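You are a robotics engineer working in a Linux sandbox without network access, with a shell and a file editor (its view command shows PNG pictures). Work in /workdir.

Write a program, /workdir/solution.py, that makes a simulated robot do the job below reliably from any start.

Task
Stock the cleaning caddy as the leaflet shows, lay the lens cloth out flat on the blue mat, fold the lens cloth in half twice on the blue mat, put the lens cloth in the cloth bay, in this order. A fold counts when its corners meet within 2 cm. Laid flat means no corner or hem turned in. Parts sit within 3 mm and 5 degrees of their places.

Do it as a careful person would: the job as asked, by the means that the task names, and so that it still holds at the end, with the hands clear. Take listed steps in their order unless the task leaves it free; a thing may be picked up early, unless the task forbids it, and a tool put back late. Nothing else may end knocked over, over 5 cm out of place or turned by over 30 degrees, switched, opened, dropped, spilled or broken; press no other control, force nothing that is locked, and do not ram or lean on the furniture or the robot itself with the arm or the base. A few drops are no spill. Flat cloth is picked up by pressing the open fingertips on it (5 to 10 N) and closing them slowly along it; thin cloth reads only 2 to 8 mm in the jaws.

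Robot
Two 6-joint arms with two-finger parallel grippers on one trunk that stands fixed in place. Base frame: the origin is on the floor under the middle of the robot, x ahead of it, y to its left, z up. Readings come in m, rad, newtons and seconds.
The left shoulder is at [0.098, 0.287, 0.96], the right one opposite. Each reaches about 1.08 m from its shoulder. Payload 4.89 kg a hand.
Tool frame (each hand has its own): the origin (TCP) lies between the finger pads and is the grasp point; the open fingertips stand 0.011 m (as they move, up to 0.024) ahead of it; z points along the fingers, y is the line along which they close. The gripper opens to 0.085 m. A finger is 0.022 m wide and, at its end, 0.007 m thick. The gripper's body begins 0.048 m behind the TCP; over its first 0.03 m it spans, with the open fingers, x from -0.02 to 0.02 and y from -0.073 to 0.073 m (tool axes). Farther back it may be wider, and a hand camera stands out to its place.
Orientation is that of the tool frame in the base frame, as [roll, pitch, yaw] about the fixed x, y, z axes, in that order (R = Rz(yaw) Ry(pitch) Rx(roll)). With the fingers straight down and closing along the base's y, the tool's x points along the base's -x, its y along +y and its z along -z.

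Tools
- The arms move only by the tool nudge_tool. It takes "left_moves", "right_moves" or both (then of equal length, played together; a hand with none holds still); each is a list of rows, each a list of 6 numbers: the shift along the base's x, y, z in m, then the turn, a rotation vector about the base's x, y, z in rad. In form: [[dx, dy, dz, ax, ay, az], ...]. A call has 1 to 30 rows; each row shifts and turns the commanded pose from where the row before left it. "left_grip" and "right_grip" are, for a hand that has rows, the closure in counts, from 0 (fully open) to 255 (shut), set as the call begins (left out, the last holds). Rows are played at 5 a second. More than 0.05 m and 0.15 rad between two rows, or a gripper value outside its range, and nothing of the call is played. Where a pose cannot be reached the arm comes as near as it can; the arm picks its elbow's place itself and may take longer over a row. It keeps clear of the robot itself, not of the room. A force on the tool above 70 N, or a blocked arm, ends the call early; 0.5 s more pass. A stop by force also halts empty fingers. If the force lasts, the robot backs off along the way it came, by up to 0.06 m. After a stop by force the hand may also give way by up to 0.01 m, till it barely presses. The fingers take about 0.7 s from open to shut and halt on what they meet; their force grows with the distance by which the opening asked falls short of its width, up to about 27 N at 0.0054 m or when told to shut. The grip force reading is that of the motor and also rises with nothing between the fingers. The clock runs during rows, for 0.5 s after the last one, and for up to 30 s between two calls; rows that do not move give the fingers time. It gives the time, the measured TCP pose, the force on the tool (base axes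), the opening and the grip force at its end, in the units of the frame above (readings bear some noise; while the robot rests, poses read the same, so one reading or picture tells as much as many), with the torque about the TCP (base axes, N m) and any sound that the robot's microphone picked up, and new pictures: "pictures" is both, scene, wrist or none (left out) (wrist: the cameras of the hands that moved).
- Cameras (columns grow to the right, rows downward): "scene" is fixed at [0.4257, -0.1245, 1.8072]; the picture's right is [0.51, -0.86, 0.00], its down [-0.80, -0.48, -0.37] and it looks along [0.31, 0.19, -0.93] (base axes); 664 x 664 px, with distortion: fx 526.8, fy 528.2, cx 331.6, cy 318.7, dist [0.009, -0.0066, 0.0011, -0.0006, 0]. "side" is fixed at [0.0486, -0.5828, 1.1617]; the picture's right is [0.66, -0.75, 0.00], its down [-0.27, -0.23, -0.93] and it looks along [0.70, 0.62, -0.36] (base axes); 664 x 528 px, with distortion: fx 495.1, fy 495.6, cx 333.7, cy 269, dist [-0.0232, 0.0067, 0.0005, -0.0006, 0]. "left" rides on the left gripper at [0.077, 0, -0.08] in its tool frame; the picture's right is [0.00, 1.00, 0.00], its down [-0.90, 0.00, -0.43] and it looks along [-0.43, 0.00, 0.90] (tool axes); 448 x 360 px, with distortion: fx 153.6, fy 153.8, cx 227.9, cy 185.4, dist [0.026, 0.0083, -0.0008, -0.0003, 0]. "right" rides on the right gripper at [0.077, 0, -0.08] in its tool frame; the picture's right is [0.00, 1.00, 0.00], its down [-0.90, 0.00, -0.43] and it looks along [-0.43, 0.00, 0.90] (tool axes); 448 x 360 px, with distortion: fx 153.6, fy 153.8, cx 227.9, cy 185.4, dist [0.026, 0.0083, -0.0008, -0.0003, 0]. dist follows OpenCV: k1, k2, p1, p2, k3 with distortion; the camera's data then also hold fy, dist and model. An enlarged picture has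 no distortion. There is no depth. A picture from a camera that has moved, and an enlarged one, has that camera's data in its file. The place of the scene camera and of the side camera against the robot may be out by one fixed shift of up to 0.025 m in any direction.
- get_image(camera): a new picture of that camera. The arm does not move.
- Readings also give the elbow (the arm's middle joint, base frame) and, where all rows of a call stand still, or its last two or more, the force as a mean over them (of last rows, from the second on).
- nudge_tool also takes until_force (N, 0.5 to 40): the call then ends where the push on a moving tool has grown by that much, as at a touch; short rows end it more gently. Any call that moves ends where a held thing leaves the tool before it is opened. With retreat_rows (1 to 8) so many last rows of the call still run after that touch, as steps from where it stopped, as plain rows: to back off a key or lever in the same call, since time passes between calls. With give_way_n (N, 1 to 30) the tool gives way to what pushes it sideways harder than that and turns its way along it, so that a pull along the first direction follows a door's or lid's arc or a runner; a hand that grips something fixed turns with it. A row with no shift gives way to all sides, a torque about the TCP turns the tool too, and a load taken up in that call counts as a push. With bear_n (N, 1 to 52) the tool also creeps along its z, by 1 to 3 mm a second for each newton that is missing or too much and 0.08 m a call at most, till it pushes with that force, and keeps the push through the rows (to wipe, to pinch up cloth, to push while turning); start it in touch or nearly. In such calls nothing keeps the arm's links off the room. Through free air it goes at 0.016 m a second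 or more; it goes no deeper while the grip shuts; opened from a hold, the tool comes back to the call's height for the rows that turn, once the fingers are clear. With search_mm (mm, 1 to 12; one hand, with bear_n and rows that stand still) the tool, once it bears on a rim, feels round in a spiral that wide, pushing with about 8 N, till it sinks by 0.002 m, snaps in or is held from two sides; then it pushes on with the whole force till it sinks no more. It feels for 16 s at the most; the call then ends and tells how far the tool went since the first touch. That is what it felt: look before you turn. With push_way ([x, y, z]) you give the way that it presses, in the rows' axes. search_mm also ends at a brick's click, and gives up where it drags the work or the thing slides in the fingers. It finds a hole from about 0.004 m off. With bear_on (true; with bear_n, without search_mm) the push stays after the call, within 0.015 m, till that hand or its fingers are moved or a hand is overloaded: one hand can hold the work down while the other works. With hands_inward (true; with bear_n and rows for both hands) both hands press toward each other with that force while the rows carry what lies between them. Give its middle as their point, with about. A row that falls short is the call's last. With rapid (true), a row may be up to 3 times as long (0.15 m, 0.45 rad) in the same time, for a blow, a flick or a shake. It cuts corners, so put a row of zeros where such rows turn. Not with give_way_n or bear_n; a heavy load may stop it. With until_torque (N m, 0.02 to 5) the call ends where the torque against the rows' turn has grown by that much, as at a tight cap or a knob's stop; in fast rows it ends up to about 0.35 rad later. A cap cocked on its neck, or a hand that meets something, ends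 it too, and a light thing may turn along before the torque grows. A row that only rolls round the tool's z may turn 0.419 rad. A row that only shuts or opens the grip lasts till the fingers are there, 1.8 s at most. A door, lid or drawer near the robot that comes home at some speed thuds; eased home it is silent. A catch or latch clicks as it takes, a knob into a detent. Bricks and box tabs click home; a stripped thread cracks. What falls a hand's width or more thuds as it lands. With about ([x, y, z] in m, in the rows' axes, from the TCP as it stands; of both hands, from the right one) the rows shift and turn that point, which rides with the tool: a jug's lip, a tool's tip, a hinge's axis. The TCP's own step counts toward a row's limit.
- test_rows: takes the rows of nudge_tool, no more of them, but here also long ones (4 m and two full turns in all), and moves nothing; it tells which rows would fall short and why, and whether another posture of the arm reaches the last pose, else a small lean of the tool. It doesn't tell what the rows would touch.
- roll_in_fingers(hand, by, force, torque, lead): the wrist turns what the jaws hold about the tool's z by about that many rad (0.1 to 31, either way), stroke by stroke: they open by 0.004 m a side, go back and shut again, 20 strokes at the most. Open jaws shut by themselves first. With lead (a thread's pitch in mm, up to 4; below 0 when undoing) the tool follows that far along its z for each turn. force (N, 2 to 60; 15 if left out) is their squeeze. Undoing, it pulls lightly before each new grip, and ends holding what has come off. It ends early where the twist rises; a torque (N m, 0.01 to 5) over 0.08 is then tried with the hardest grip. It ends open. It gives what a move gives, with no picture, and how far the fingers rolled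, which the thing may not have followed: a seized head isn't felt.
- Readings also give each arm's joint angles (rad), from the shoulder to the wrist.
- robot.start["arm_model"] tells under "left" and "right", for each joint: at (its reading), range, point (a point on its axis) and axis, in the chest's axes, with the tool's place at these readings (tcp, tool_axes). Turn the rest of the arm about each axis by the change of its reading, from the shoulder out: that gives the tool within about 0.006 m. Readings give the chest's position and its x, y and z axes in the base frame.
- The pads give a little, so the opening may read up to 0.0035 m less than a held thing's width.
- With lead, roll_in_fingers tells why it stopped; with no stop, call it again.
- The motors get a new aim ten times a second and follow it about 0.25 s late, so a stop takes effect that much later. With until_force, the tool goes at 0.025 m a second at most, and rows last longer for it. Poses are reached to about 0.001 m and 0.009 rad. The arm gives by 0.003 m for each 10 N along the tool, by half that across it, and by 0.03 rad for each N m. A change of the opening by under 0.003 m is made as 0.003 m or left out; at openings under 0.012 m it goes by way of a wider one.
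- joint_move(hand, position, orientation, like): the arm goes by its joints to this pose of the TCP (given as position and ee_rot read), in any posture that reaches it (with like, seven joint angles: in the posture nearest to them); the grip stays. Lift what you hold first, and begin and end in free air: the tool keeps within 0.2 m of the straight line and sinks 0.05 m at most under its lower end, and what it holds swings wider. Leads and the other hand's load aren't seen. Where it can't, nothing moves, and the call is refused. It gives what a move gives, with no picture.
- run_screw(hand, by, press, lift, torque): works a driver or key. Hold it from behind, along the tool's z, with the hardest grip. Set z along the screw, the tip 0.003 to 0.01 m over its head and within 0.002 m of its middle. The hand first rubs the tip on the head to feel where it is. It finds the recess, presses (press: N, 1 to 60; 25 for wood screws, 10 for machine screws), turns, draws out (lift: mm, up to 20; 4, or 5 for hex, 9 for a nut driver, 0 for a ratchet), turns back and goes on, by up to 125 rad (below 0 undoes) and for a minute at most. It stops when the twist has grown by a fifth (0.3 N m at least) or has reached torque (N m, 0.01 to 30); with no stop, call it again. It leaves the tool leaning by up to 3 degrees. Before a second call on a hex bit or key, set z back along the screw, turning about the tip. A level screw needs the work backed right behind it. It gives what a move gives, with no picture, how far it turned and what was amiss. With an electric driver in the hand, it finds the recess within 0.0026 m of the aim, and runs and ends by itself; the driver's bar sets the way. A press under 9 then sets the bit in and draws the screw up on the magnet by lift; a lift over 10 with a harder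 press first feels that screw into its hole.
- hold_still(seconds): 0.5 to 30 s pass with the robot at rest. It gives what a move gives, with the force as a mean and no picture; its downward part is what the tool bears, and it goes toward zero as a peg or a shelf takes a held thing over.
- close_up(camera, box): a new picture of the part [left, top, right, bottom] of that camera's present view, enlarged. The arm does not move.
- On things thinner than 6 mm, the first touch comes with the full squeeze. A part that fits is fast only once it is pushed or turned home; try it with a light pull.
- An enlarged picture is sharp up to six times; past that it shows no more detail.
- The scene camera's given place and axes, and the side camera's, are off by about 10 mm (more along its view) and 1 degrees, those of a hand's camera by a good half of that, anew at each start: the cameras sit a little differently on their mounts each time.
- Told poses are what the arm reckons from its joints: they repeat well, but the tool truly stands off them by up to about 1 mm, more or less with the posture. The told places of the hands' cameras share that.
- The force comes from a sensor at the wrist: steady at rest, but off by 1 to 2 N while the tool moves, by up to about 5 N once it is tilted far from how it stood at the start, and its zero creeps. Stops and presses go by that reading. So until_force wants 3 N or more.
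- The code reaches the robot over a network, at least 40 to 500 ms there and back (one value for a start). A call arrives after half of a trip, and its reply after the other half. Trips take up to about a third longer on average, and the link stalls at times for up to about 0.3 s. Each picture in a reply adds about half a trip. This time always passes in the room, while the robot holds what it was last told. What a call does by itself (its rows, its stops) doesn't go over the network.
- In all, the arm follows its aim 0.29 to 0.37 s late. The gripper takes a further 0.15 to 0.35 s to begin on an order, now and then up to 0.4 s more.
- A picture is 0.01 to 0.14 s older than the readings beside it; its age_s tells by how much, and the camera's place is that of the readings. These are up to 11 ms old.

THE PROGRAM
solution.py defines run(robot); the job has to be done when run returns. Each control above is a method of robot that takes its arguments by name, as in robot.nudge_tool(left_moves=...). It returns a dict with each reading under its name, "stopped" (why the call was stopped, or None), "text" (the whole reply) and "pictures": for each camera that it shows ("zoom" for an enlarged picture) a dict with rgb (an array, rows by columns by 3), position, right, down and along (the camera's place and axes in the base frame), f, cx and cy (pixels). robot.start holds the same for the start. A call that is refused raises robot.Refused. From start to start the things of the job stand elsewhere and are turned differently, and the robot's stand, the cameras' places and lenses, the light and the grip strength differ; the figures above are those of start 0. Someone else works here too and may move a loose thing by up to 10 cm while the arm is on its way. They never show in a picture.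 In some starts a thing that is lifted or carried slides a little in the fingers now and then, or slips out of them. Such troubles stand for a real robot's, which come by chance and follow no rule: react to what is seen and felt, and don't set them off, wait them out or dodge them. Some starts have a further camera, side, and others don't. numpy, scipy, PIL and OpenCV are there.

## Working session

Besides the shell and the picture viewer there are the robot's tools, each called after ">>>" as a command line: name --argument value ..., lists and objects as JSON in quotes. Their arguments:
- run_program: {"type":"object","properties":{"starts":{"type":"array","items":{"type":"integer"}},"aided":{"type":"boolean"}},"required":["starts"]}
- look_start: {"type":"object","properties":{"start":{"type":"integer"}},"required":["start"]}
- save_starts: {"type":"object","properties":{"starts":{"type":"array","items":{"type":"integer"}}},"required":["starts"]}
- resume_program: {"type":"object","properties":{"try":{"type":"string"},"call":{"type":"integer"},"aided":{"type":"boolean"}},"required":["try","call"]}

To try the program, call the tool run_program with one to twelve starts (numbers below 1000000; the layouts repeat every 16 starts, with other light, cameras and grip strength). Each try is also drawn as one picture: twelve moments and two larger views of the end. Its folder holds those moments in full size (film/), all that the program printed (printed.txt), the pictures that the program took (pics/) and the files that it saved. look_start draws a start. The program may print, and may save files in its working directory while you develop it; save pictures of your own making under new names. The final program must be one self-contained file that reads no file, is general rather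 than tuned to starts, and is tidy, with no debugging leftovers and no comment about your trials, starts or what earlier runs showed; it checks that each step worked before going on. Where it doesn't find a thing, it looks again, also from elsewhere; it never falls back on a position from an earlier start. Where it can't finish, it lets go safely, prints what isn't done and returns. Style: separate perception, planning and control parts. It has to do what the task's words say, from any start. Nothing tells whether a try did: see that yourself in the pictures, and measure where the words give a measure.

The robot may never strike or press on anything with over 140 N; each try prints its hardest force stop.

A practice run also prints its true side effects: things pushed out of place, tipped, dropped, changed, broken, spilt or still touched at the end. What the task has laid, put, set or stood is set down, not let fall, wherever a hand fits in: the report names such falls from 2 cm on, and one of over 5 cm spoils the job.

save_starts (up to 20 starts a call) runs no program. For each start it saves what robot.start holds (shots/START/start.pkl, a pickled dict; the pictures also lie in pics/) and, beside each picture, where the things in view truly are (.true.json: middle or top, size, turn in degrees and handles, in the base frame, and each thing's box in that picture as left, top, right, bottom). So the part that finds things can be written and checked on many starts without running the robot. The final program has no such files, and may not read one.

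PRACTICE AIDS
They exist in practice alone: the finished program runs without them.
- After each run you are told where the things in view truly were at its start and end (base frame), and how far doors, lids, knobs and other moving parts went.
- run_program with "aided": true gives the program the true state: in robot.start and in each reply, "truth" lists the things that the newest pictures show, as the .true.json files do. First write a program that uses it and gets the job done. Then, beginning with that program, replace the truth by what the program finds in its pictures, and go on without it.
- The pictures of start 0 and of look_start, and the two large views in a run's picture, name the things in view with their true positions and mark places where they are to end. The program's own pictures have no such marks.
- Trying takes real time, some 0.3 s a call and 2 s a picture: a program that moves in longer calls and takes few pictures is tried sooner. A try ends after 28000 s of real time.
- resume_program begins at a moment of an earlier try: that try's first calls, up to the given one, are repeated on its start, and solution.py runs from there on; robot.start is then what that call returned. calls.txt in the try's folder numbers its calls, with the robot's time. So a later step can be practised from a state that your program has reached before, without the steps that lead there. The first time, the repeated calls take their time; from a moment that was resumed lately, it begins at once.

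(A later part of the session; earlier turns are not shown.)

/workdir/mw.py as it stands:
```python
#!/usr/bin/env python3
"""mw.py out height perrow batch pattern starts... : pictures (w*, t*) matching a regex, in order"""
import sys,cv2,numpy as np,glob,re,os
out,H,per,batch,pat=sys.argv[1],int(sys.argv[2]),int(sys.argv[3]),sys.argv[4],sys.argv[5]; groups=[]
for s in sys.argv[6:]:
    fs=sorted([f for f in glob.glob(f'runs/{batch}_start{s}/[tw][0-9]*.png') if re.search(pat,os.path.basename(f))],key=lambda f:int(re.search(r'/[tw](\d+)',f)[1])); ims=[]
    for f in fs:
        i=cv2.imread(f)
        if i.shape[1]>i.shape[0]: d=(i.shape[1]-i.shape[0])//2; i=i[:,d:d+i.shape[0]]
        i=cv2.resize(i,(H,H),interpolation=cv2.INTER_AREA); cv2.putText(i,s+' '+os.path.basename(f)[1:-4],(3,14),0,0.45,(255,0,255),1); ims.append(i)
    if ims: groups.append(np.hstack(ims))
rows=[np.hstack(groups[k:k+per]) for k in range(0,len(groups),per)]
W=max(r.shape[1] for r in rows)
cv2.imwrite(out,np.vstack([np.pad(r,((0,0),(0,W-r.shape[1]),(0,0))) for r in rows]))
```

View /workdir/v/a.png

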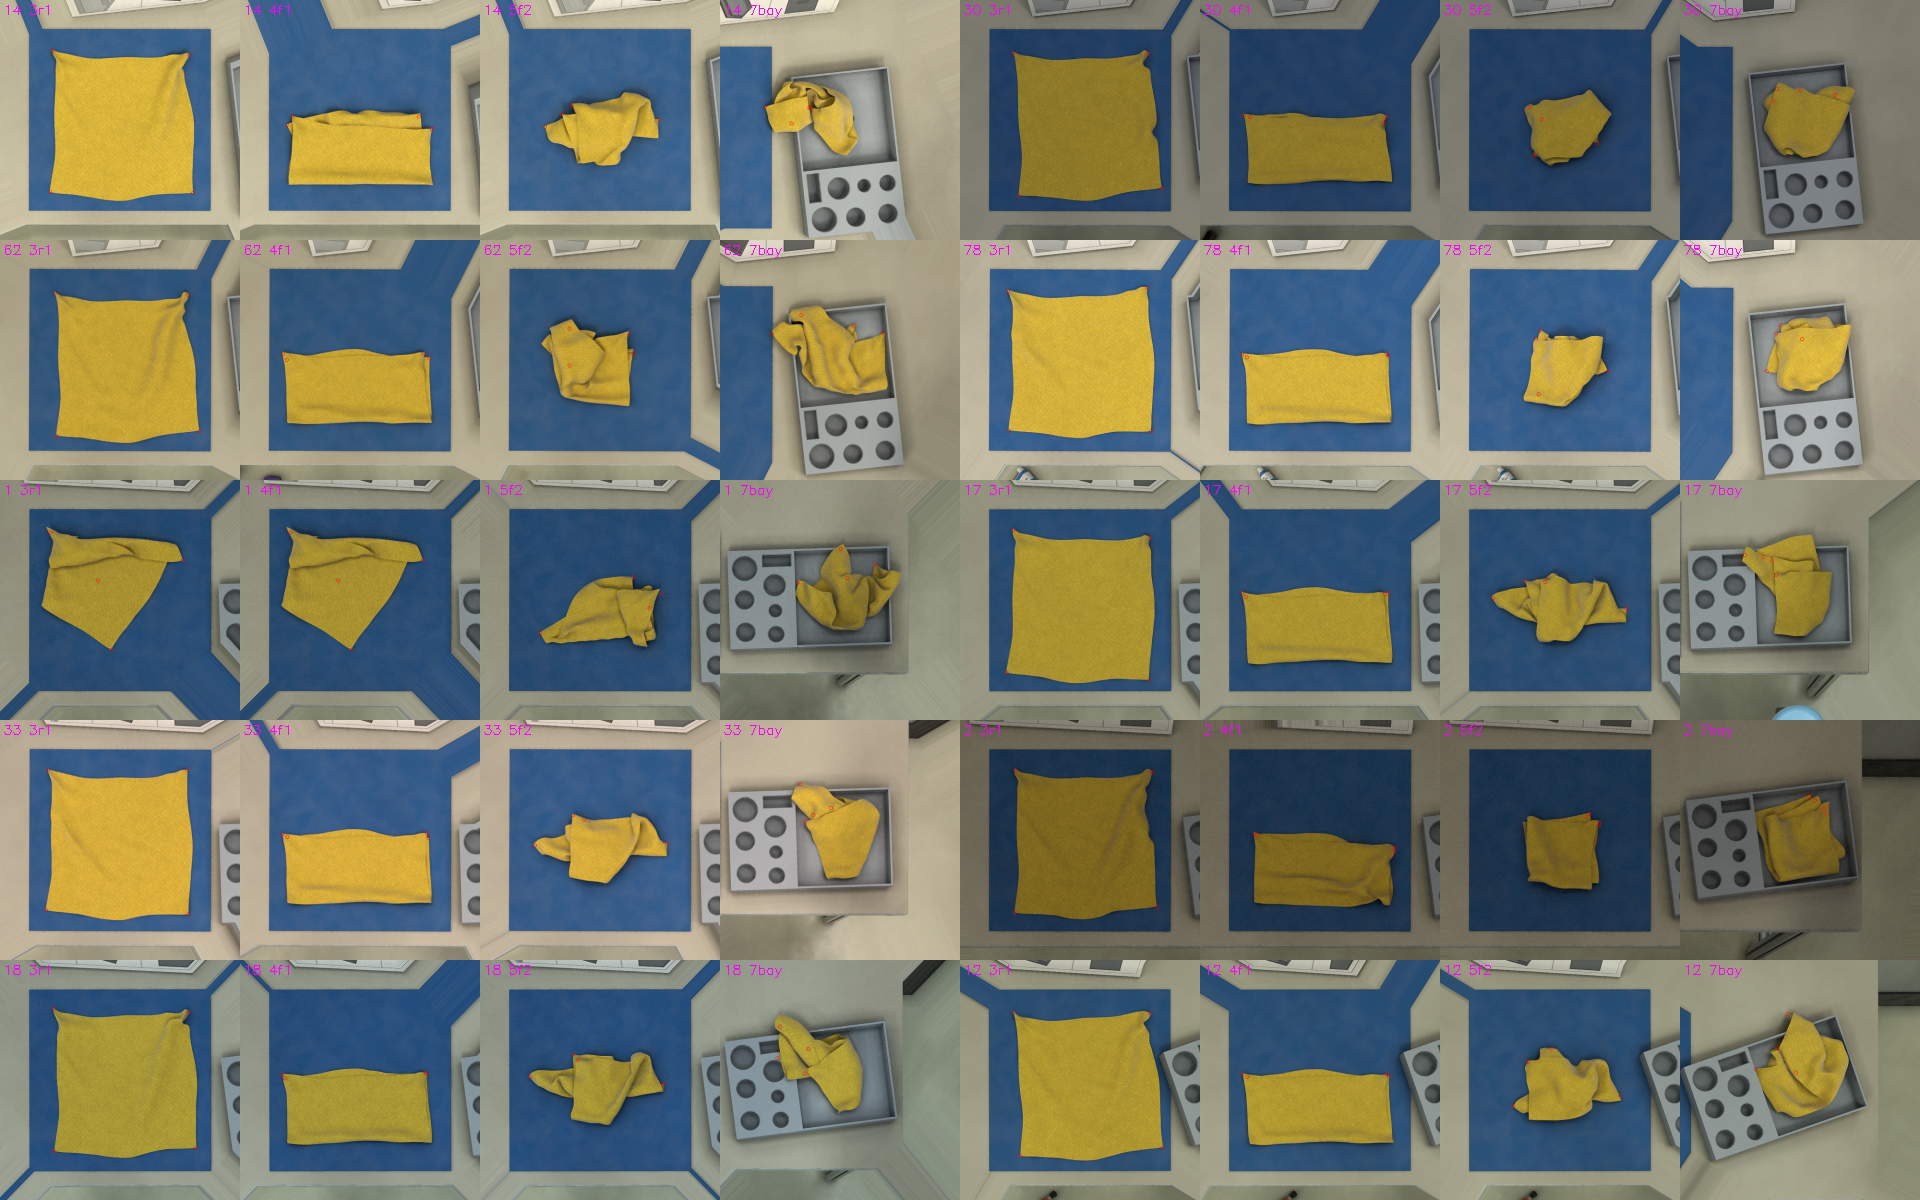

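```bash
cd /workdir && for s in 2 62 78 17 33 18 12 14 30; do echo == $s; grep -E '(r1|f1|f2|bay) cloth' runs/028_start$s/log.txt | cut -c1-200; done; for s in 1 28 11; do echo == $s; cut -c1-200 runs/028_start$s/log.txt | head -40; done
```

```text
== 2
[77 124] r1 cloth [[1.014, 0.06, 0.747], [1.01, -0.225, 0.743], [0.729, -0.235, 0.747], [0.717, 0.061, 0.743]] 0.94 0.765
[90 153] f1 cloth [[0.881, 0.061, 0.751], [0.852, -0.23, 0.744], [0.844, -0.229, 0.745], [0.879, 0.056, 0.743]] 0.48 0.771
[103 186] f2 cloth [[0.903, -0.156, 0.754], [0.899, -0.155, 0.745], [0.917, -0.131, 0.743], [0.923, -0.136, 0.747]] 0.26 0.778
[116 221] bay cloth [[0.901, -0.578, 0.772], [0.89, -0.582, 0.758], [0.925, -0.547, 0.749], [0.917, -0.558, 0.764]] 0.29 0.784
== 62
[81 135] r1 cloth [[0.959, 0.06, 0.751], [0.956, -0.217, 0.746], [0.672, -0.241, 0.743], [0.661, 0.057, 0.743]] 0.94 0.763
[94 165] f1 cloth [[0.833, 0.085, 0.751], [0.834, -0.209, 0.746], [0.824, -0.22, 0.743], [0.821, 0.077, 0.743]] 0.52 0.758
[107 198] f2 cloth [[0.874, -0.136, 0.761], [0.834, -0.145, 0.757], [0.809, -0.012, 0.743], [0.886, -0.012, 0.743]] 0.29 0.789
[120 224] bay cloth [[0.91, -0.496, 0.755], [0.926, -0.436, 0.752], [0.909, -0.263, 0.763], [0.949, -0.326, 0.744]] 0.34 0.796
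== 78
[81 136] r1 cloth [[0.962, 0.075, 0.748], [0.97, -0.215, 0.743], [0.67, -0.224, 0.748], [0.671, 0.073, 0.743]] 0.98 0.755
[94 164] f1 cloth [[0.831, 0.087, 0.745], [0.832, -0.214, 0.744], [0.826, -0.218, 0.743], [0.824, 0.077, 0.743]] 0.52 0.758
[106 192] f2 cloth [[0.88, -0.035, 0.743], [0.863, -0.026, 0.744], [0.795, -0.175, 0.75], [0.747, -0.031, 0.743]] 0.23 0.795
[119 217] bay cloth [[0.927, -0.366, 0.749], [0.91, -0.357, 0.747], [0.898, -0.411, 0.745], [0.832, -0.336, 0.745]] 0.25 0.793
== 17
[81 147] r1 cloth [[0.965, 0.013, 0.748], [0.948, -0.272, 0.743], [0.651, -0.269, 0.746], [0.667, 0.028, 0.743]] 1.0 0.755
[94 175] f1 cloth [[0.833, 0.036, 0.749], [0.831, -0.261, 0.746], [0.833, -0.268, 0.743], [0.825, 0.029, 0.743]] 0.53 0.758
[106 206] f2 cloth [[0.858, -0.052, 0.744], [0.856, -0.095, 0.756], [0.8, -0.264, 0.743], [0.822, 0.014, 0.753]] 0.28 0.777
[119 233] bay cloth [[0.833, -0.507, 0.763], [0.802, -0.516, 0.76], [0.84, -0.489, 0.765], [0.844, -0.451, 0.79]] 0.28 0.79
== 33
[81 160] r1 cloth [[0.964, 0.025, 0.745], [0.964, -0.265, 0.744], [0.663, -0.268, 0.75], [0.672, 0.029, 0.743]] 1.0 0.753
[94 191] f1 cloth [[0.83, 0.036, 0.745], [0.832, -0.265, 0.745], [0.822, -0.268, 0.743], [0.824, 0.026, 0.743]] 0.52 0.759
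[106 222] f2 cloth [[0.86, -0.092, 0.746], [0.869, -0.069, 0.753], [0.811, -0.265, 0.743], [0.806, 0.01, 0.751]] 0.29 0.779
[119 259] bay cloth [[0.817, -0.547, 0.778], [0.788, -0.493, 0.755], [0.802, -0.51, 0.745], [0.867, -0.483, 0.752]] 0.26 0.786
== 18
[77 128] r1 cloth [[1.016, 0.062, 0.747], [1.009, -0.219, 0.743], [0.726, -0.235, 0.744], [0.72, 0.062, 0.743]] 0.97 0.759
[90 159] f1 cloth [[0.881, 0.085, 0.744], [0.882, -0.213, 0.744], [0.881, -0.215, 0.743], [0.871, 0.08, 0.743]] 0.53 0.758
[102 186] f2 cloth [[0.922, -0.021, 0.743], [0.91, -0.031, 0.752], [0.859, -0.208, 0.743], [0.874, 0.069, 0.753]] 0.3 0.774
[115 216] bay cloth [[0.899, -0.462, 0.788], [0.848, -0.454, 0.768], [0.88, -0.397, 0.771], [0.946, -0.403, 0.741]] 0.26 0.796
== 12
[89 180] r1 cloth [[0.958, 0.163, 0.753], [0.956, -0.122, 0.743], [0.677, -0.148, 0.745], [0.66, 0.149, 0.743]] 0.97 0.756
[102 208] f1 cloth [[0.831, 0.186, 0.749], [0.829, -0.114, 0.743], [0.826, -0.119, 0.743], [0.824, 0.176, 0.743]] 0.52 0.758
[114 240] f2 cloth [[0.883, 0.042, 0.744], [0.855, 0.091, 0.743], [0.784, -0.101, 0.743], [0.763, 0.123, 0.747]] 0.27 0.791
[127 278] bay cloth [[0.915, -0.345, 0.747], [0.871, -0.3, 0.746], [0.986, -0.367, 0.749], [0.865, -0.383, 0.746]] 0.29 0.794
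== 14
[81 139] r1 cloth [[0.964, 0.066, 0.743], [0.954, -0.219, 0.743], [0.667, -0.227, 0.747], [0.668, 0.071, 0.743]] 0.97 0.761
[94 168] f1 cloth [[0.826, 0.067, 0.744], [0.8, -0.225, 0.743], [0.826, -0.197, 0.743], [0.808, 0.077, 0.745]] 0.52 0.76
[106 197] f2 cloth [[0.831, 0.005, 0.784], [0.847, -0.016, 0.743], [0.819, -0.197, 0.743], [0.804, 0.04, 0.743]] 0.28 0.785
[119 232] bay cloth [[0.879, -0.342, 0.757], [0.882, -0.342, 0.759], [0.848, -0.306, 0.741], [0.882, -0.25, 0.746]] 0.22 0.821
== 30
[81 141] r1 cloth [[0.958, 0.064, 0.751], [0.957, -0.218, 0.743], [0.677, -0.246, 0.744], [0.661, 0.052, 0.743]] 0.96 0.758
[94 172] f1 cloth [[0.829, 0.083, 0.749], [0.826, -0.213, 0.743], [0.814, -0.209, 0.743], [0.825, 0.07, 0.743]] 0.48 0.762
[106 202] f2 cloth [[0.821, -0.037, 0.748], [0.846, -0.012, 0.743], [0.771, -0.153, 0.743], [0.745, -0.021, 0.744]] 0.23 0.785
[119 239] bay cloth [[0.894, -0.351, 0.746], [0.919, -0.359, 0.762], [0.907, -0.48, 0.745], [0.916, -0.406, 0.749]] 0.25 0.789
== 1
(0.019, 0.004, 0.3, 'two', 0.06, 10, 'face', 0.008)
[48 74] corners
     [0.8703 0.0649 0.7603] in 96 ang 118 notch 0.02 side 1 [-0.0509 -0.0044] B 
     [0.8865 0.0834 0.741 ] in -168 ang 98 notch 1.66 side 1 [-0.0703 -0.0193] B [-2.5  0.4 -0. ]
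     [0.8916 0.3018 0.7556] in -139 ang 103 notch 1.03 side -1 [-0.1375 -0.012 ] A [-2.4  0.8 -0.4]
     [0.821  0.3114 0.759 ] in -31 ang 72 notch 0.30 side 1 [0.006  0.0146] A 
[52 77] corners
     [0.8934 0.3013 0.7527] in -140 ang 104 notch 1.22 side -1 [-0.0859 -0.0492] A [-0.6  0.3 -3.3]
   squeeze left 0.0040 [0.8874 0.2954 0.7488] 0.003
[58 93] up cloth [[0.898, 0.307, 0.777], [0.894, 0.095, 0.741], [0.906, 0.258, 0.752], [0.91, 0.172, 0.751]] 0.34 0.787
0.003
None
[65 105] corners
     [0.8878 0.1312 0.7591] in 155 ang 112 notch 0.12 side -1 [-0.019  -0.0029] B 
     [0.8849 0.1533 0.7448] in -126 ang 94 notch 1.46 side 1 [-0.0182 -0.0569] B [-1.1 -0.7  3.8]
   squeeze right 0.0042 [0.88   0.1463 0.748 ] 0.0019
[71 120] up cloth [[0.731, 0.293, 0.778], [0.884, 0.151, 0.78], [0.777, 0.273, 0.747], [0.836, 0.215, 0.746]] 0.32 0.787
0.0019
   [73 129] stopped: stopped in row 9 (left hand): the force on the tool changed by as much as was asked; the commanded pose now lies on the row's line, as far along as th
taut 0.272 [0.003, 0.0019]
[80 145] r1 cloth [[0.959, 0.019, 0.769], [0.901, -0.256, 0.743], [0.714, -0.107, 0.743], [0.859, -0.08, 0.743]] 0.51 0.776
   spread 0.479 chords [0.2537 0.2715 0.1624 0.1676] rect [0.285 0.234] folds 1867 gaps [143. 239. 282. 147. 277. 181.] err [  3.191   30.4456  10.4273 127.2835]
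span Span(middle=array([ 0.8611, -0.0843,  0.745 ]), angle=np.float64(1.270608973480174), width=np.float64(0.18772505850167914), twists=array([-3.1416,  0.    ]), tilt=0.0) False
   [81] text: clock: 150.2 left_position: [0.8936, 0.0287, 0.8248] left_ee_rot: [2.372, 1.402, 0.618] left_force: [-1.2, 0.6, -1.1] left_wrist_torque: [0.12, -0.11, 0.1] left_opening: 0.0502 left_fing
   [82] text: clock: 151.2 left_position: [0.9023, 0.0274, 0.822] left_ee_rot: [2.651, 1.405, 0.904] left_force: [-12.2, -5.1, 11.8] left_wrist_torque: [1.13, 0.68, 1.33] left_opening: 0.0502 left_fin
pinch [0.0, 0.0]
None
taut 0.219 [0.0, 0.0]
[90 170] f1 cloth [[0.959, 0.019, 0.769], [0.901, -0.256, 0.743], [0.714, -0.107, 0.743], [0.859, -0.08, 0.743]] 0.51 0.776
   spread 0.476 chords [0.2727 0.1624 0.1664 0.2513] rect [0.284 0.233] folds 1856 gaps [143. 239. 282. 147. 277. 181.] err [ 26.5556   8.3002 126.2475   2.4007]
[ 0.7438 -0.0655  0.749 ] [ 0.9442 -0.0955  0.749 ]
span Span(middle=array([ 0.8341, -0.079 ,  0.745 ]), angle=np.float64(2.993085894903551), width=np.float64(0.1467045866207464), twists=array([-3.1416,  0.    ]), tilt=0.0) True
pinch [0.0027, 0.0034]
None
taut 0.170 [0.0027, 0.0034]
[103 203] f2 cloth [[0.832, -0.254, 0.771], [0.802, -0.229, 0.743], [0.749, 0.0, 0.743], [0.866, -0.195, 0.743]] 0.3 0.788
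   spread 0.249 chords [0.1162 0.1247 0.1694 0.2077] rect [0.241 0.14 ] folds 2391 gaps [ 74. 235.  48. 227. 269.  72.] err [78.914   6.9427 69.7072 23.8637]
[-0.3 -0.6  0.6]
carry 0.0023
True 0.0023 [ 0.8 -0.3  0.5]
== 28
(0.021, 0.005, 0.6, 'two', 0.05, 10, 'sq', 0.008)
[48 77] corners
     [0.87   0.2142 0.7595] in 95 ang 114 notch -0.00 side 1 [-0.0308 -0.0056] B 
     [0.887  0.2318 0.7401] in -169 ang 99 notch 1.70 side 1 [-0.0693 -0.019 ] B [-2.  -1.2 -0.9]
     [0.8921 0.4507 0.7564] in -141 ang 97 notch 1.11 side -1 [-0.1376 -0.0125] A [-1.9 -0.3  0.4]
     [0.8217 0.4608 0.7591] in -31 ang 72 notch 0.28 side 1 [0.0066 0.0156] A 
[52 81] corners
     [0.8928 0.4511 0.7527] in -141 ang 105 notch 1.20 side -1 [-0.0771 -0.0618] A [-1.2  0.1 -3.3]
   squeeze left 0.0050 [0.885  0.4443 0.7476] 0.0032
[58 97] up cloth [[0.898, 0.455, 0.781], [0.893, 0.243, 0.741], [0.907, 0.406, 0.753], [0.911, 0.32, 0.751]] 0.33 0.788
0.0032
None
[65 110] corners
     [0.8809 0.2795 0.7602] in 161 ang 110 notch 0.08 side 1 [-0.139  -0.0118] B 
     [0.8797 0.302  0.7457] in -127 ang 99 notch 1.43 side 1 [-0.0166 -0.0529] B [-2.3  0.   1.7]
   [66 113] stopped: stopped in row 10 (right hand): the arm was blocked; the commanded pose is now the measured one
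== 11
(0.019, 0.005, 0.3, 0.6, 0.05, 7, 'face', 0.008)
[44 74] corners
     [0.92   0.1144 0.7601] in 97 ang 116 notch 0.03 side 1 [-0.033  -0.0059] B 
     [0.9371 0.133  0.7436] in -172 ang 100 notch 1.57 side 1 [-0.0698 -0.021 ] B [-1.9 -0.   2.6]
     [0.9408 0.3511 0.7563] in -141 ang 100 notch 1.15 side -1 [-0.1391 -0.0138] A [-3.2  0.1  0.3]
     [0.8722 0.3608 0.7603] in -35 ang 74 notch 0.28 side 1 [0.0057 0.0136] A 
[48 79] corners
     [0.9409 0.3519 0.7549] in -140 ang 103 notch 1.17 side -1 [-0.0852 -0.0539] A [-3.1  0.9 -1.1]
   squeeze left 0.0050 [0.9339 0.3468 0.75  ] 0.0025
[54 96] up cloth [[0.943, 0.353, 0.787], [0.939, 0.133, 0.741], [0.964, 0.3, 0.744], [0.965, 0.208, 0.755]] 0.34 0.787
0.0025
None
   [58] text: clock: 107.2 left_position: [0.7576, 0.3287, 0.7823] left_ee_rot: [2.529, -0.7, 0.927] left_force: [-1.2, 0.2, -0.4] left_wrist_torque: [-0.01, -0.21, -0.07] left_opening: 0.0025 left_fi
   [60] text: clock: 108.9 left_position: [0.7576, 0.3287, 0.7822] left_ee_rot: [2.529, -0.7, 0.927] left_force: [-1.4, 0.1, -0.5] left_wrist_torque: [-0.01, -0.24, -0.07] left_opening: 0.0025 left_fi
[61 109] corners
     [1.0439 0.2976 0.7597] in -175 ang 77 notch 0.33 side -1 [-0.1533  0.027 ] C 
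   [62] text: clock: 110.6 left_position: [0.7576, 0.3288, 0.7822] left_ee_rot: [2.529, -0.7, 0.927] left_force: [-1.1, 0.1, -0.2] left_wrist_torque: [0.0, -0.18, -0.07] left_opening: 0.0025 left_fing
   [63] text: clock: 112.7 left_position: [0.7577, 0.3288, 0.7822] left_ee_rot: [2.529, -0.7, 0.927] left_force: [-1.2, -0.1, -0.5] left_wrist_torque: [0.01, -0.23, -0.05] left_opening: 0.0025 left_fi
```

```bash
cd /workdir && python3 mw.py v/a.png 480 1 028 '^t|hang' 2 62; python3 mw.py v/b.png 240 4 028 'up' 14 30 62 78 1 17 33 2 18 12 28 11
```

```text
(no output)
```

View /workdir/v/a.png

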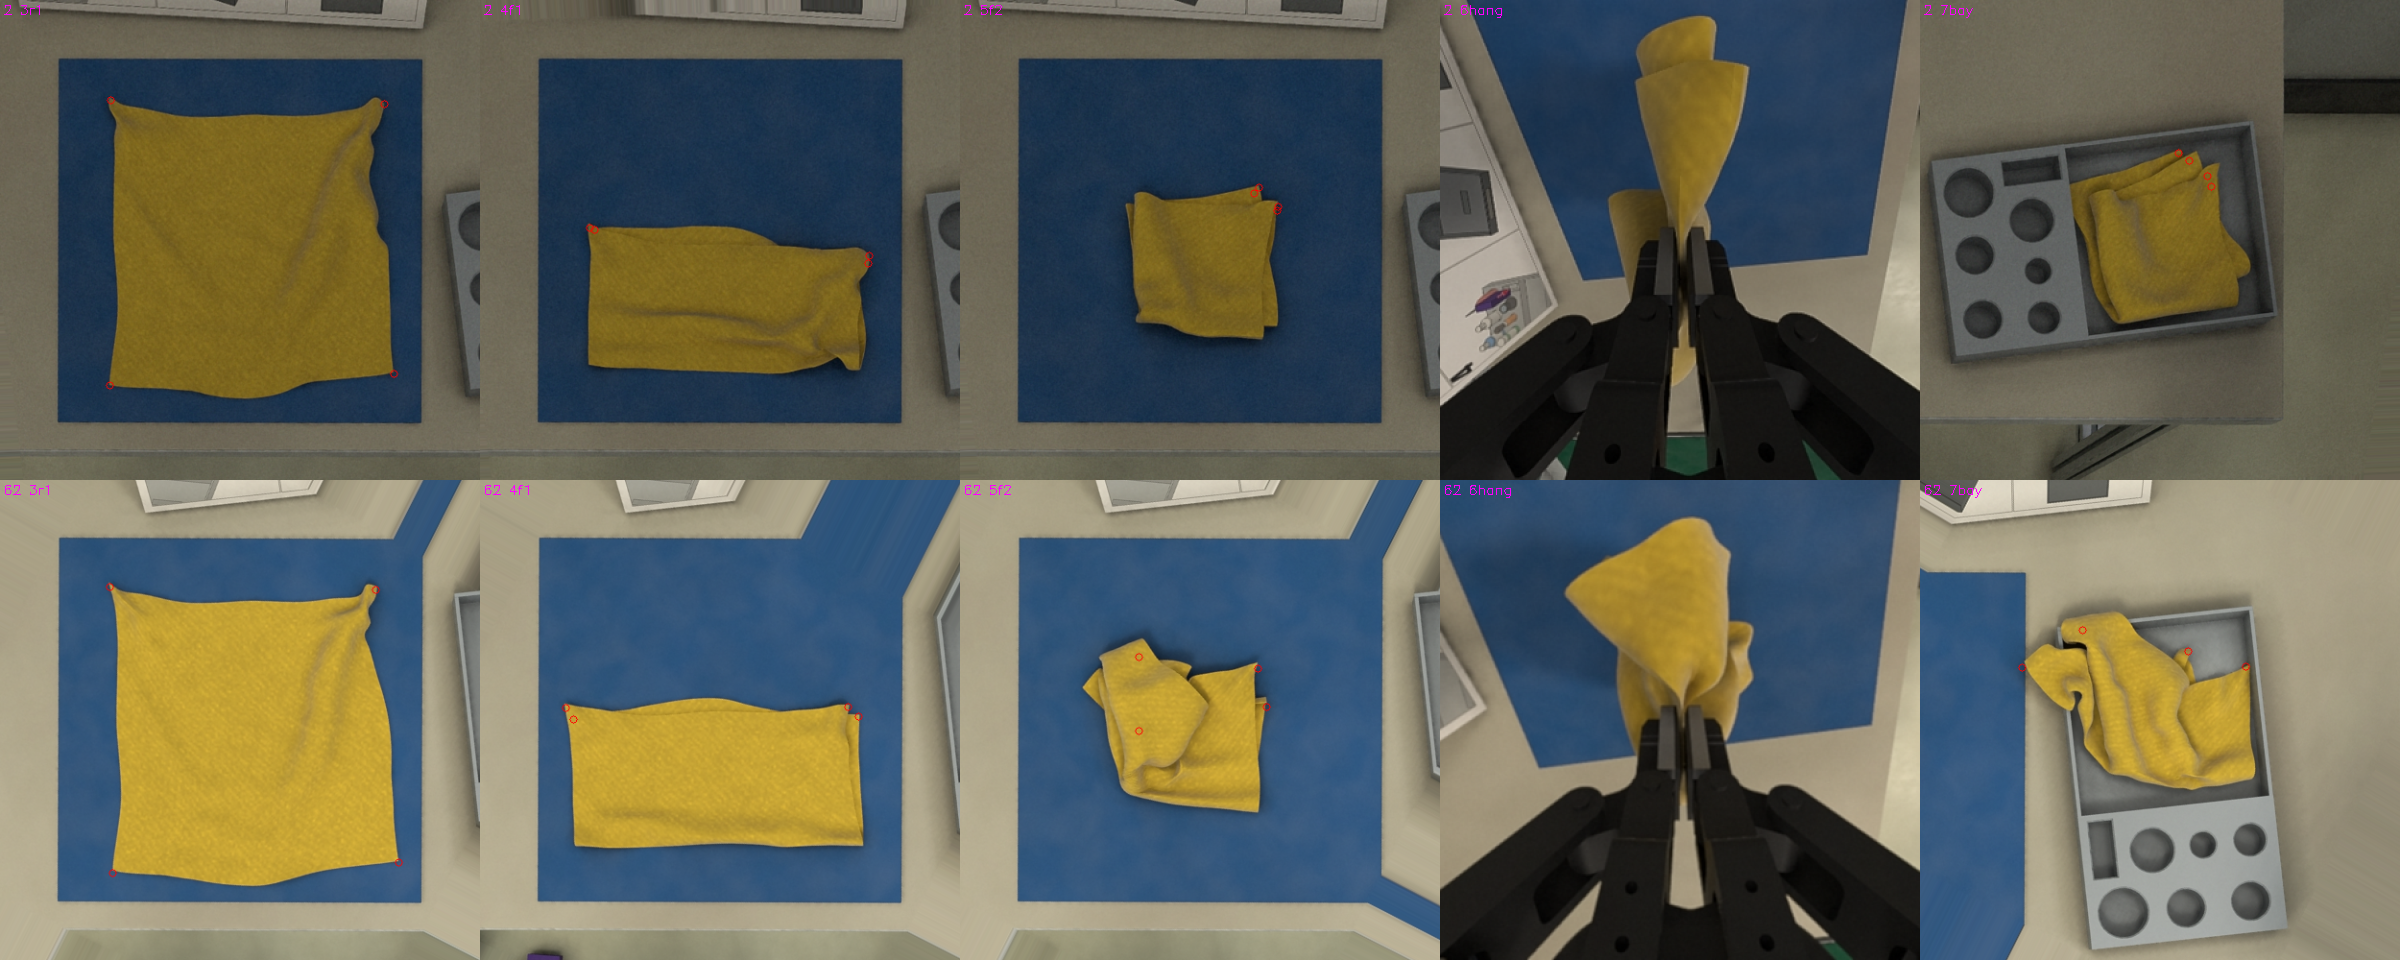

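View /workdir/v/b.png

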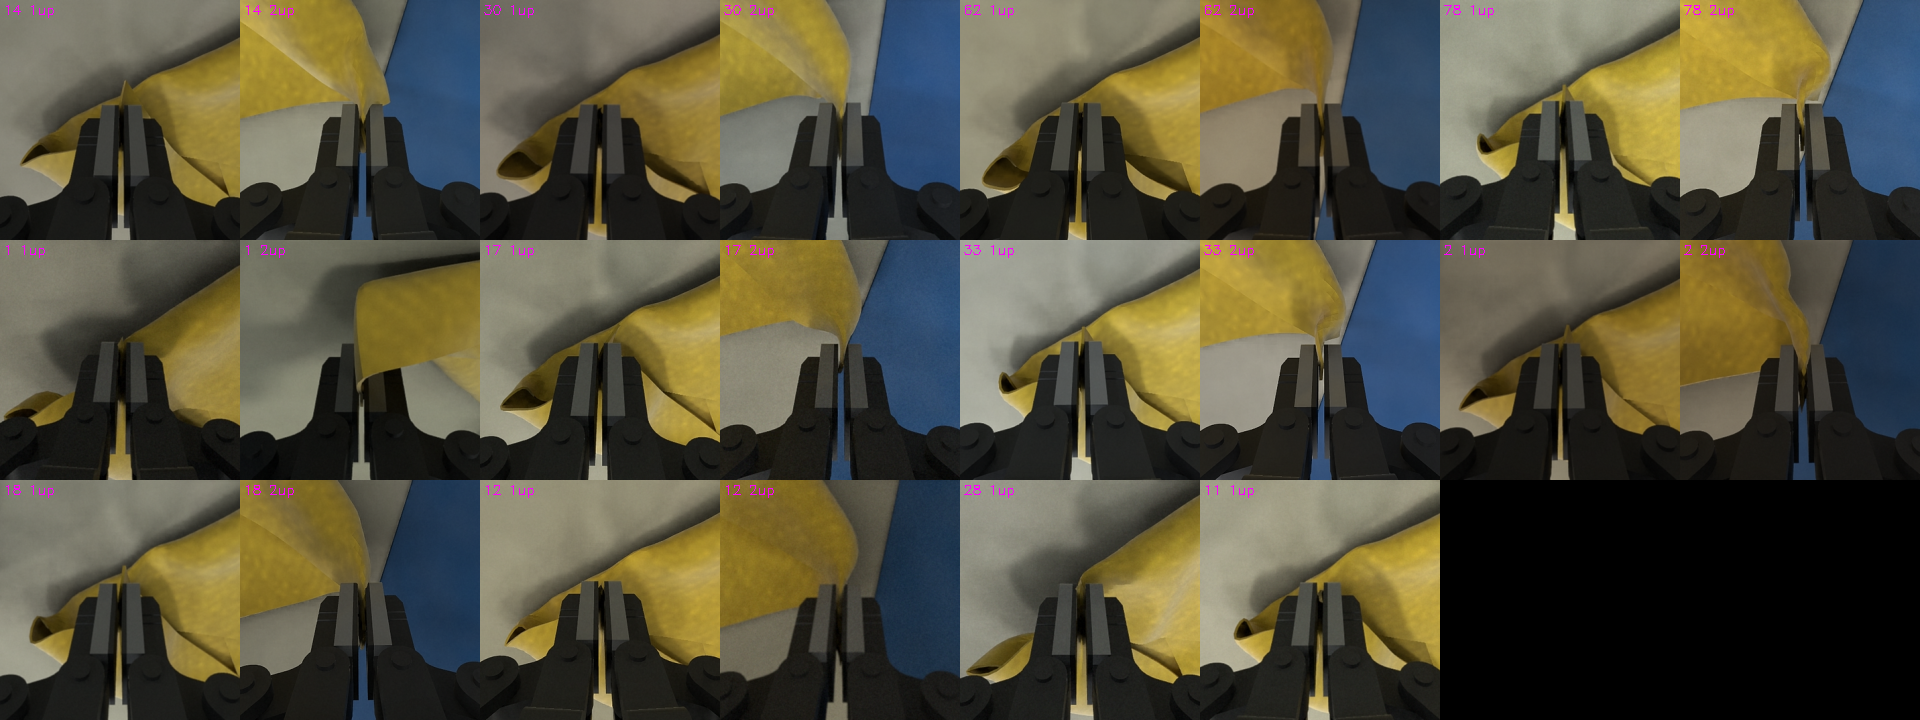

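```bash
cd /workdir && cat src/t_stock.py
```

```text
# ---------------------------------------------------------------- the job: getting to know the bench

DOWN = [0.0, 0.0, -1.0]


class Bench:
    """What is known of the things on the bench, and the looks that bring it up to date."""

    def __init__(self, body):
        self.body = body
        self.mat = None
        self.caddy = None
        self.loose = {}
        self.stocked = []
        self.fallen = set()
        self.heap = np.zeros((0, 3))

    @property
    def height(self):
        return self.mat[3] - MAT_THICKNESS

    def point(self, x, y, z=0.0):
        """A point given from the middle of the mat."""
        return placed([x, y, z], self.mat, self.mat[3])

    def on_bench(self, point):
        x, y, _ = local(point, self.mat)
        return -0.25 < x < 0.3 and abs(y) < 0.8

    def obstacles(self, without=None):
        parts = [*self.loose.values(), *map(self.caddy.seated, self.stocked)]
        return [part for part in parts if part.kind is not without]

    def floor(self, point):
        """The height of the bench or the mat at a point."""
        return self.mat[3] if abs(local(point, self.mat)[:2]).max() < MAT / 2 else self.height

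    def relief(self, without=None):
        shapes = [points for part in self.obstacles(without) for _, points in part.pieces()]
        shapes += [placed(rectangle(0, 0, (MAT, MAT), 0), self.mat, self.mat[3]), placed(LEAFLET, self.mat, self.height),
                   placed(rectangle(0, 0, CADDY, 0), self.caddy.pose, self.caddy.top), self.heap]
        return Relief(self.mat, filter(len, shapes))

    def free_spots(self, near, relief):
        """Level places with room round them, the nearest to a point first."""
        spots = [self.point(x, y) for x in np.arange(-0.1, 0.11, 0.025) for y in np.arange(-0.1, 0.56, 0.025)
                 if abs(y - MAT / 2) > 0.03]
        spots = [at(spot, self.floor(spot)) for spot in spots
                 if relief.lack(np.vstack([circle(*spot[:2], radius, spot[2] + 0.003, 24) for radius in (0.02, 0.045, 0.07)])) < 0]
        return sorted(spots, key=lambda spot: norm(spot - near))

    def measure(self):
        """Find the mat, and from it and the fingers how the cameras truly sit."""
        body = self.body
        for _ in range(3):
            body.park()
            self.mat = find_mat(body.view("scene"))
            if self.mat is None:
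                continue
            views = [body.view("scene", self.point(0, 0), 0.3)]
            for x, y, z, yaw in ((-0.12, 0.22, 0.26, -1.4), (-0.1, 0.17, 0.22, 0.0), (-0.1, 0.14, 0.22, 1.4)):
                body.move({hand: [Pose(self.point(x, SIDE[hand] * y, z), SIDE[hand] * yaw)] for hand in HANDS},
                          {hand: STROKE for hand in HANDS}, rest=1)
                views += [body.view(hand) for hand in HANDS]
            if calibrate(views, self.mat, body.mounts) > 0.12:
                return
        raise Trouble("the blue mat was not found")

    def look_for_caddy(self):
        body = self.body
        body.park()
        for attempt in range(3):
            rough = search_caddy(body.view("scene"), self.point(0, -0.25), (0.22, 0.45), self.mat[3] + CADDY_HEIGHT - 0.001, self.stocked)
            caddy = fit_caddy(rough, body.view("scene", rough.point(0, 0), 0.22), 0.004, self.stocked)
            if caddy.score > 0.7:
                self.caddy = caddy
                return
            view = self.look_down("right", self.point(-0.1, -0.2 * attempt))
            caddy = search_caddy(view, self.point(0, -0.25), (0.22, 0.45), rough.top, self.stocked)
            body.park()
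            if caddy.score > 0.6:
                self.caddy = caddy
                return
        raise Trouble("the caddy was not found")

    def look_down(self, hand, point, yaw=np.pi * 0.9):
        """A hand's picture of the bench round a point, from high above it."""
        self.body.move({hand: [tips_at(hand, at(point, self.height + 0.25), SIDE[hand] * -yaw)]}, {hand: STROKE}, rest=1)
        return self.body.view(hand)

    def check_caddy(self, view):
        """Bring the caddy's pose up to date from a hand's view; tells whether it was seen."""
        caddy = fit_caddy(self.caddy, view, 0.008, self.stocked)
        if caddy.score < 0.45:
            caddy = search_caddy(view, self.caddy.pose, (0.13, 0.13), self.caddy.top, self.stocked)
        if caddy.score >= 0.45:
            self.caddy = caddy
        return caddy.score >= 0.45

    def look_for_parts(self):
        """Find all parts that are not in their wells: by the scene camera, then from the hand."""
        body = self.body
        body.park()
        self.loose = {}
        for look in (lambda: body.view("scene", self.point(-0.02, 0.4), 0.3),
                     lambda: body.view("scene", self.point(0, 0), 0.3),
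                     lambda: self.look_down("left", self.point(-0.1, 0.15)),
                     lambda: self.look_down("left", self.point(-0.1, 0.45)),
                     lambda: self.look_down("left", self.point(0.0, 0.3), 0.0)):
            view = look()
            self.find_parts([kind for kind in KINDS if kind not in self.stocked and kind not in self.loose], view)
            if len(self.loose) + len(self.stocked) == len(KINDS):
                return

    def find_parts(self, kinds, view):
        """Search a view for parts, the plainest first, each keeping the others off its place."""
        for kind in sorted(kinds, key=lambda kind: (kind in self.fallen, sum(colour == "white" for colour, _ in kind.pieces))):
            others = self.obstacles(kind)

            def free(spot, in_caddy):
                return (self.on_bench(spot) and (caddy_gap(self.caddy.pose, spot[None]) < 0) == in_caddy
                        and all(part.distance(at(spot, part.middle[2])) > 0.008 for part in others))

            ways = [(self.height, False, False)]
            if kind in self.fallen:
                ways += [(self.height, False, True), *product((self.caddy.top, self.caddy.top - WELL_DEPTH), [True], (False, True))]
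            parts = [search(kind, view, floor, partial(free, in_caddy=in_caddy), lying) for floor, in_caddy, lying in ways]
            part = min(filter(None, parts), key=worst_last, default=None)
            if part and part.score > SURE:
                beside = caddy_gap(self.caddy.pose, part.middle[None]) > 0
                self.loose[kind] = replace(part, foot=part.foot + UP * beside * (self.floor(part.middle) - self.height))
                err(self.loose[kind],'found')

    def look_for_heap(self):
        view = self.body.view("scene")
        outlines = blobs(view.likeness("yellow") > 0.6, 300)
        if outlines:
            self.heap = view.on_plane(outlines[0], self.height + 0.008) + UP * 0.008


# ---------------------------------------------------------------- the job: stocking the caddy

def at_height(pose, z):
    return pose.raised(z - pose.position[2])


def move_caddy(body, bench, goal, slack):
    """Take the caddy with the right hand and bring it to a pose: the empty one is lifted, the full one is drawn."""
    def plan():
        found = plan_drag("right", bench.caddy, caddy_route(bench.caddy.pose, goal, bench.mat), bench.stocked, bench.obstacles())
        if found is None:
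            raise Trouble("no grip on the caddy is free")
        return found

    for _ in range(8):
        before = bench.caddy
        if norm((before.pose - goal)[:2]) < slack and abs(wrap(before.pose[2] - goal[2])) < 5 * slack:
            return
        (first, *_), _, opening = plan()
        body.move({"right": [tips_at("right", first.tip + UP * 0.13, first.yaw, first.lean)]}, {"right": opening}, rest=1)
        if bench.check_caddy(body.view("right")) and norm((bench.caddy.pose - before.pose)[:2]) < 0.01:
            poses, width, opening = plan()
            body.move({"right": [poses[0].raised(0.03)]}, {"right": opening}, step=0.03)
            if not body.move({"right": poses[:1]}, until_force=8):
                body.jaws({"right": 0.0})
                if abs(body.opening("right") - width) < 0.005:
                    lift = 0.001 if bench.stocked else 0.012
                    body.move({"right": [poses[0].raised(lift)]}, step=0.006)
                    log('lifted',body.force('right'),body.readings['right_wrist_torque'],CLOCK)
                    body.move({"right": [pose.raised(lift) for pose in poses[1:]]}, step=0.032, spin=0.13, until_force=20)
                    log('dragged',body.force('right'),body.readings['right_wrist_torque'],body.opening('right'),CLOCK)
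                    body.move({"right": [at_height(body.pose("right"), poses[0].position[2] + 0.001)]}, until_force=9)
                body.jaws({"right": opening})
            body.move({"right": [body.pose("right").raised(0.03)]})
        bench.look_for_caddy()
        cad(bench,'after drag',goal)
    raise Trouble("the caddy could not be brought to its place")


class Grasp:
    """A part in the left hand, watched by that hand's camera."""

    def __init__(self, body, part):
        self.body, self.kind = body, part.kind
        state = body.state("left")
        self.part = replace(part, foot=part.foot - state.axes[:, 1] * part.in_frame(state).middle[1])
        self.held = self.part.in_frame(state)
        self.first_view = self.look()

    def look(self):
        return self.body.view("left", self.body.tip("left"), 0.07)

    def holds(self):
        """Whether the part is still in the fingers; finds how it sits there."""
        if self.body.opening("left") < 0.0015:
            return False
        self.held = slippage(self.part, self.first_view, self.look())
        err(replace(self.held.carried(self.body.state('left')),score=self.held.score),'  held %.1f deg %s'%(np.degrees(np.arccos(min(1,self.held.carried(self.body.state('left')).axes[2,2]))),(self.held.middle-self.part.in_frame(self.first_view.hand).middle).round(3)))
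        return self.held.score > 0.3

    def let_go(self, play):
        """Open a little and rise clear of the part."""
        body = self.body
        body.jaws({"left": body.opening("left") + 2 * play})
        top = self.held.carried(body.state("left")).middle[2] + self.kind.height / 2
        body.move({"left": [body.pose("left").raised(max(0.03, top + 0.02 - body.tip("left")[2]))]}, step=0.03, rest=1)


def hover_over(body, bench, pose, opening):
    """Go over all that stands on the bench to a place above a pose."""
    ceiling = max(0.1 + bench.height, *(part.middle[2] + part.kind.height / 2 for part in bench.obstacles())) + 0.025
    way = [tips_at("left", at(p.tip, max(ceiling, p.tip[2])), p.yaw, p.lean) for p in (body.pose("left"), pose)]
    return body.move({"left": way}, {"left": opening}, rest=1)


def take_part(body, bench, kind):
    """Grip a part with the left hand. Gives the grasp and the hand's turn at the well, or None if it was not there."""
    part, obstacles = bench.loose[kind], bench.obstacles(kind)
    if part.upright:
        plan = plan_transfer("left", part, bench.caddy.seated(kind), obstacles)
    else:
        plan = plan_pick_up("left", part, obstacles, bench.relief(kind))
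    if plan is None:
        raise Trouble(f"the {kind.name} or its well is out of reach")
    opening = plan.width + 0.014
    hover_over(body, bench, plan.grip if part.upright else Pose(part.middle, plan.grip.yaw), opening if part.upright else STROKE)
    seen = locate(part, body.view("left", part.middle, 0.075), 0.012)
    err(seen,'seen'); log('  plan',plan.grip.yaw,pitch_of(plan.grip),plan.put_yaw,hand_clearance(plan.grip,opening,obstacles))
    if seen.score < SURE:
        bench.fallen.add(kind)
        return None
    turning = seen.axes @ part.axes.T
    grip = Pose(seen.foot + turning @ (plan.grip.position - part.foot), plan.grip.yaw + bearing(turning[:, 0]), turning @ plan.grip.lean)
    way = [at_height(grip, body.pose("left").position[2] - 0.012), grip]
    if kind in bench.fallen:
        body.move({"left": way[:1]}, {"left": opening})
        body.move({"left": way[1:]}, until_force=6)
    else:
        body.move({"left": way}, step=0.025)
    body.jaws({"left": 0.0})
    log('  grip',body.opening('left'),plan.width,body.readings['left_finger_force'],body.force('left'),body.pose('left').position-grip.position)
    if abs(body.opening("left") - plan.width) > 0.005 or norm(body.pose("left").position - grip.position) > 0.008:
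        body.jaws({"left": opening})
        body.move({"left": way[:1]}, step=0.03)
        return None
    del bench.loose[kind]
    return Grasp(body, seen), plan.put_yaw


def carry(body, bench, grasp, goal):
    """Bring the held part over the pose that `goal` gives for it, with a look at it before the caddy and at the end."""
    for _ in range(4):
        held, relief = grasp.held, bench.relief()
        way = carry_way("left", held, body.opening("left"), body.pose("left"), goal(held), relief)
        apart = [caddy_gap(bench.caddy.pose, pose.position[None]) > 0.07 for pose in way]
        leg = way[:apart.index(False)] if apart[1] and not apart[-1] else way
        log('  way',[int(1000*(held.carried(p).middle[2]-held.kind.height/2-bench.height)) for p in leg])
        stopped = body.move({"left": leg}, step=0.03, rest=1)
        if not grasp.holds():
            return False
        if not stopped and leg is way and norm(goal(grasp.held).position - goal(held).position) < 0.01:
            return True
    return False


def set_down(body, bench, grasp):
    """Put the held part on a free place of the bench."""
    relief, now = bench.relief(), body.pose("left")
    spots = bench.free_spots(now.position, relief)

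    def goal(held):
        return plan_set_down("left", held, now, spots, relief) or at_height(now, bench.height + 0.03)

    log('  set down',goal(grasp.held))
    carry(body, bench, grasp, goal)
    put_down_here(body, bench, grasp)


def put_down_here(body, bench, grasp):
    if body.opening("left") > 0.0015:
        body.move({"left": [at_height(body.pose("left"), bench.height + 0.015)]}, until_force=4)
    grasp.let_go(0.007)
    bench.fallen.add(grasp.kind)


def put_part(body, bench, grasp, yaw):
    """Carry the held part to its well and stand it in; tells whether it went home."""
    kind = grasp.kind

    def home(held):
        turning = wrap(bench.caddy.pose[2] + np.pi / 2 - yaw, np.pi / 2) if kind.length else 0.0
        return standing_up(held, bench.caddy.seated(kind).foot, yaw + turning)

    def short():
        return body.pose("left").position[2] - home(grasp.held).position[2]

    for _ in range(2):
        if not carry(body, bench, grasp, home):
            put_down_here(body, bench, grasp)
            return False
        bench.check_caddy(body.view("left"))
        cad(bench,'  wrist')
        goal = home(grasp.held)
        if hand_clearance(goal, body.opening("left") + 0.008, bench.obstacles()) < 0:
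            break
        body.move({"left": [at_height(goal, body.pose("left").position[2] - 0.005), goal.raised(WELL_DEPTH + 0.008)]}, step=0.015)
        body.move({"left": [goal.raised(-0.005)]}, until_force=6)
        log('  depth left',body.pose('left').position-goal.position,body.force('left'))
        if short() > WELL_DEPTH - 0.006:
            body.stay(["left"], 3, bear_n=8, search_mm=6, push_way=DOWN)
            log('  searched',body.pose('left').position-goal.position,body.force('left'))
        if short() < WELL_DEPTH - 0.006:
            felt_home = abs(short()) < 0.004 and grasp.holds() and abs(short()) < 0.004
            grasp.let_go(0.004)
            seat = bench.caddy.seated(kind)
            seen = locate(seat, body.view("left", seat.middle, 0.075), 0.004)
            err(seen,'  seated %s'%felt_home)
            if seen.score > (0.25 if felt_home else 0.4):
                bench.stocked.append(kind)
                return True
            bench.fallen.add(kind)
            return False
        body.move({"left": [body.pose("left").raised(HEADROOM)]}, step=0.01)
    set_down(body, bench, grasp)
    return False


def stock_part(body, bench, kind):
    for _ in range(9):
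        part = bench.loose.get(kind)
        if part and part.upright and norm(part.foot - bench.caddy.seated(kind).foot) < 0.004:
            bench.stocked.append(bench.loose.pop(kind).kind)
            return
        taken = part and take_part(body, bench, kind)
        if taken and taken[1] is None:
            set_down(body, bench, taken[0])
        elif taken and put_part(body, bench, *taken):
            return
        elif not part:
            bench.fallen.add(kind)
        log('AGAIN',kind.name)
        bench.look_for_caddy()
        bench.look_for_parts()
    raise Trouble(f"the {kind.name} is not in its well")


def stock_caddy(body, bench):
    """Bring the caddy within the left hand's reach, stock it, and draw it off the mat."""
    bench.look_for_caddy()
    bench.look_for_heap()
    bench.look_for_parts()
    occupied = np.vstack([bench.heap] + [part.ring(0, part.kind.radius) for part in bench.loose.values()])
    move_caddy(body, bench, stocking_place(bench.mat, occupied), 0.02)
    for kind in KINDS:
        stock_part(body, bench, kind)
    bench.look_for_caddy()
    move_caddy(body, bench, np.array([*bench.point(-0.05, -0.44)[:2], bench.mat[2]]), 0.025)
```

```bash
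cd /workdir && ls runs/023_start3* runs/028_start2 | head -60; ls runs | grep 023; grep -h "A \[" runs/028_*/log.txt runs/027_*/log.txt | awk '{print $(NF-2),$(NF-1),$NF}' | paste - - | head -30
```

```text
runs/028_start2:
calls.txt
film
film.png
log.txt
pics
printed.txt
solution.py
t3r1.png
t4f1.png
t5f2.png
t7bay.png
views.pkl
w1up.png
w2up.png
w6hang.png
023_start1
023_start13
023_start16
023_start17
023_start18
023_start19
023_start2
023_start20
023_start21
023_start22
023_start6
023_start7
[-2.4 0.8 -0.4]	[-0.6 0.3 -3.3]
[-3.2 0.1 0.3]	[-3.1 0.9 -1.1]
[-3.8 0.4 -0.4]	[-2.8 0.2 0.9]
[-2.8 0.2 -1.1]	[-2.9 0.4 -0.7]
[-1.7 1.2 -2.3]	[-2.1 1.2 -1.1]
[-2.8 -0.9 -1.5]	[-2.4 -0.3 -1.8]
[-1. 1.5 -0.6]	[-1.8 1.2 -1.9]
[-1.9 -0.3 0.4]	[-1.2 0.1 -3.3]
[-2.1 -0.7 -0.6]	[-1.5 -0.8 -1.1]
[-2.4 -0.2 1.3]	[-1.7 0.3 -0.9]
[0.2 0.6 0.1]	0.4 -0.2 -0.6]
[-0.7 1.1 -0.8]	[-1.4 1. -0.8]
[-2.1 0.9 -0.1]	[-1.4 0.5 -1.5]
[-3.2 0.3 -0.2]	0.1 -0. ]
[-2.5 0.4 -0.8]	[-2. 0.2 -0.6]
0.6 -0. ]	[-2.5 0.3 -0.5]
[-1.6 0.6 0.2]	0.8 -0. ]
[-2.9 -0.8 -0.8]	[-2.7 -0.5 -0.3]
[-1.3 1.7 -1.4]	[-2.3 1.6 -0.2]
[-1.2 -0.5 -2.1]	[-1.3 -1. 0.6]
[-3.2 0.9 -3.4]	[-3. 0.5 -0.2]
0.8 0.3 -1.9]	0.5 0.6 -2.2]
[-1. 1.2 -1.6]	[-1.9 1.2 0.3]
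-2.7 -1. ]	[-3.2 -0.8 -0.7]
-0.1 -1. ]	[-1.6 -4.2 1.5]ls: cannot access 'runs/023_start3*': No such file or directory
```

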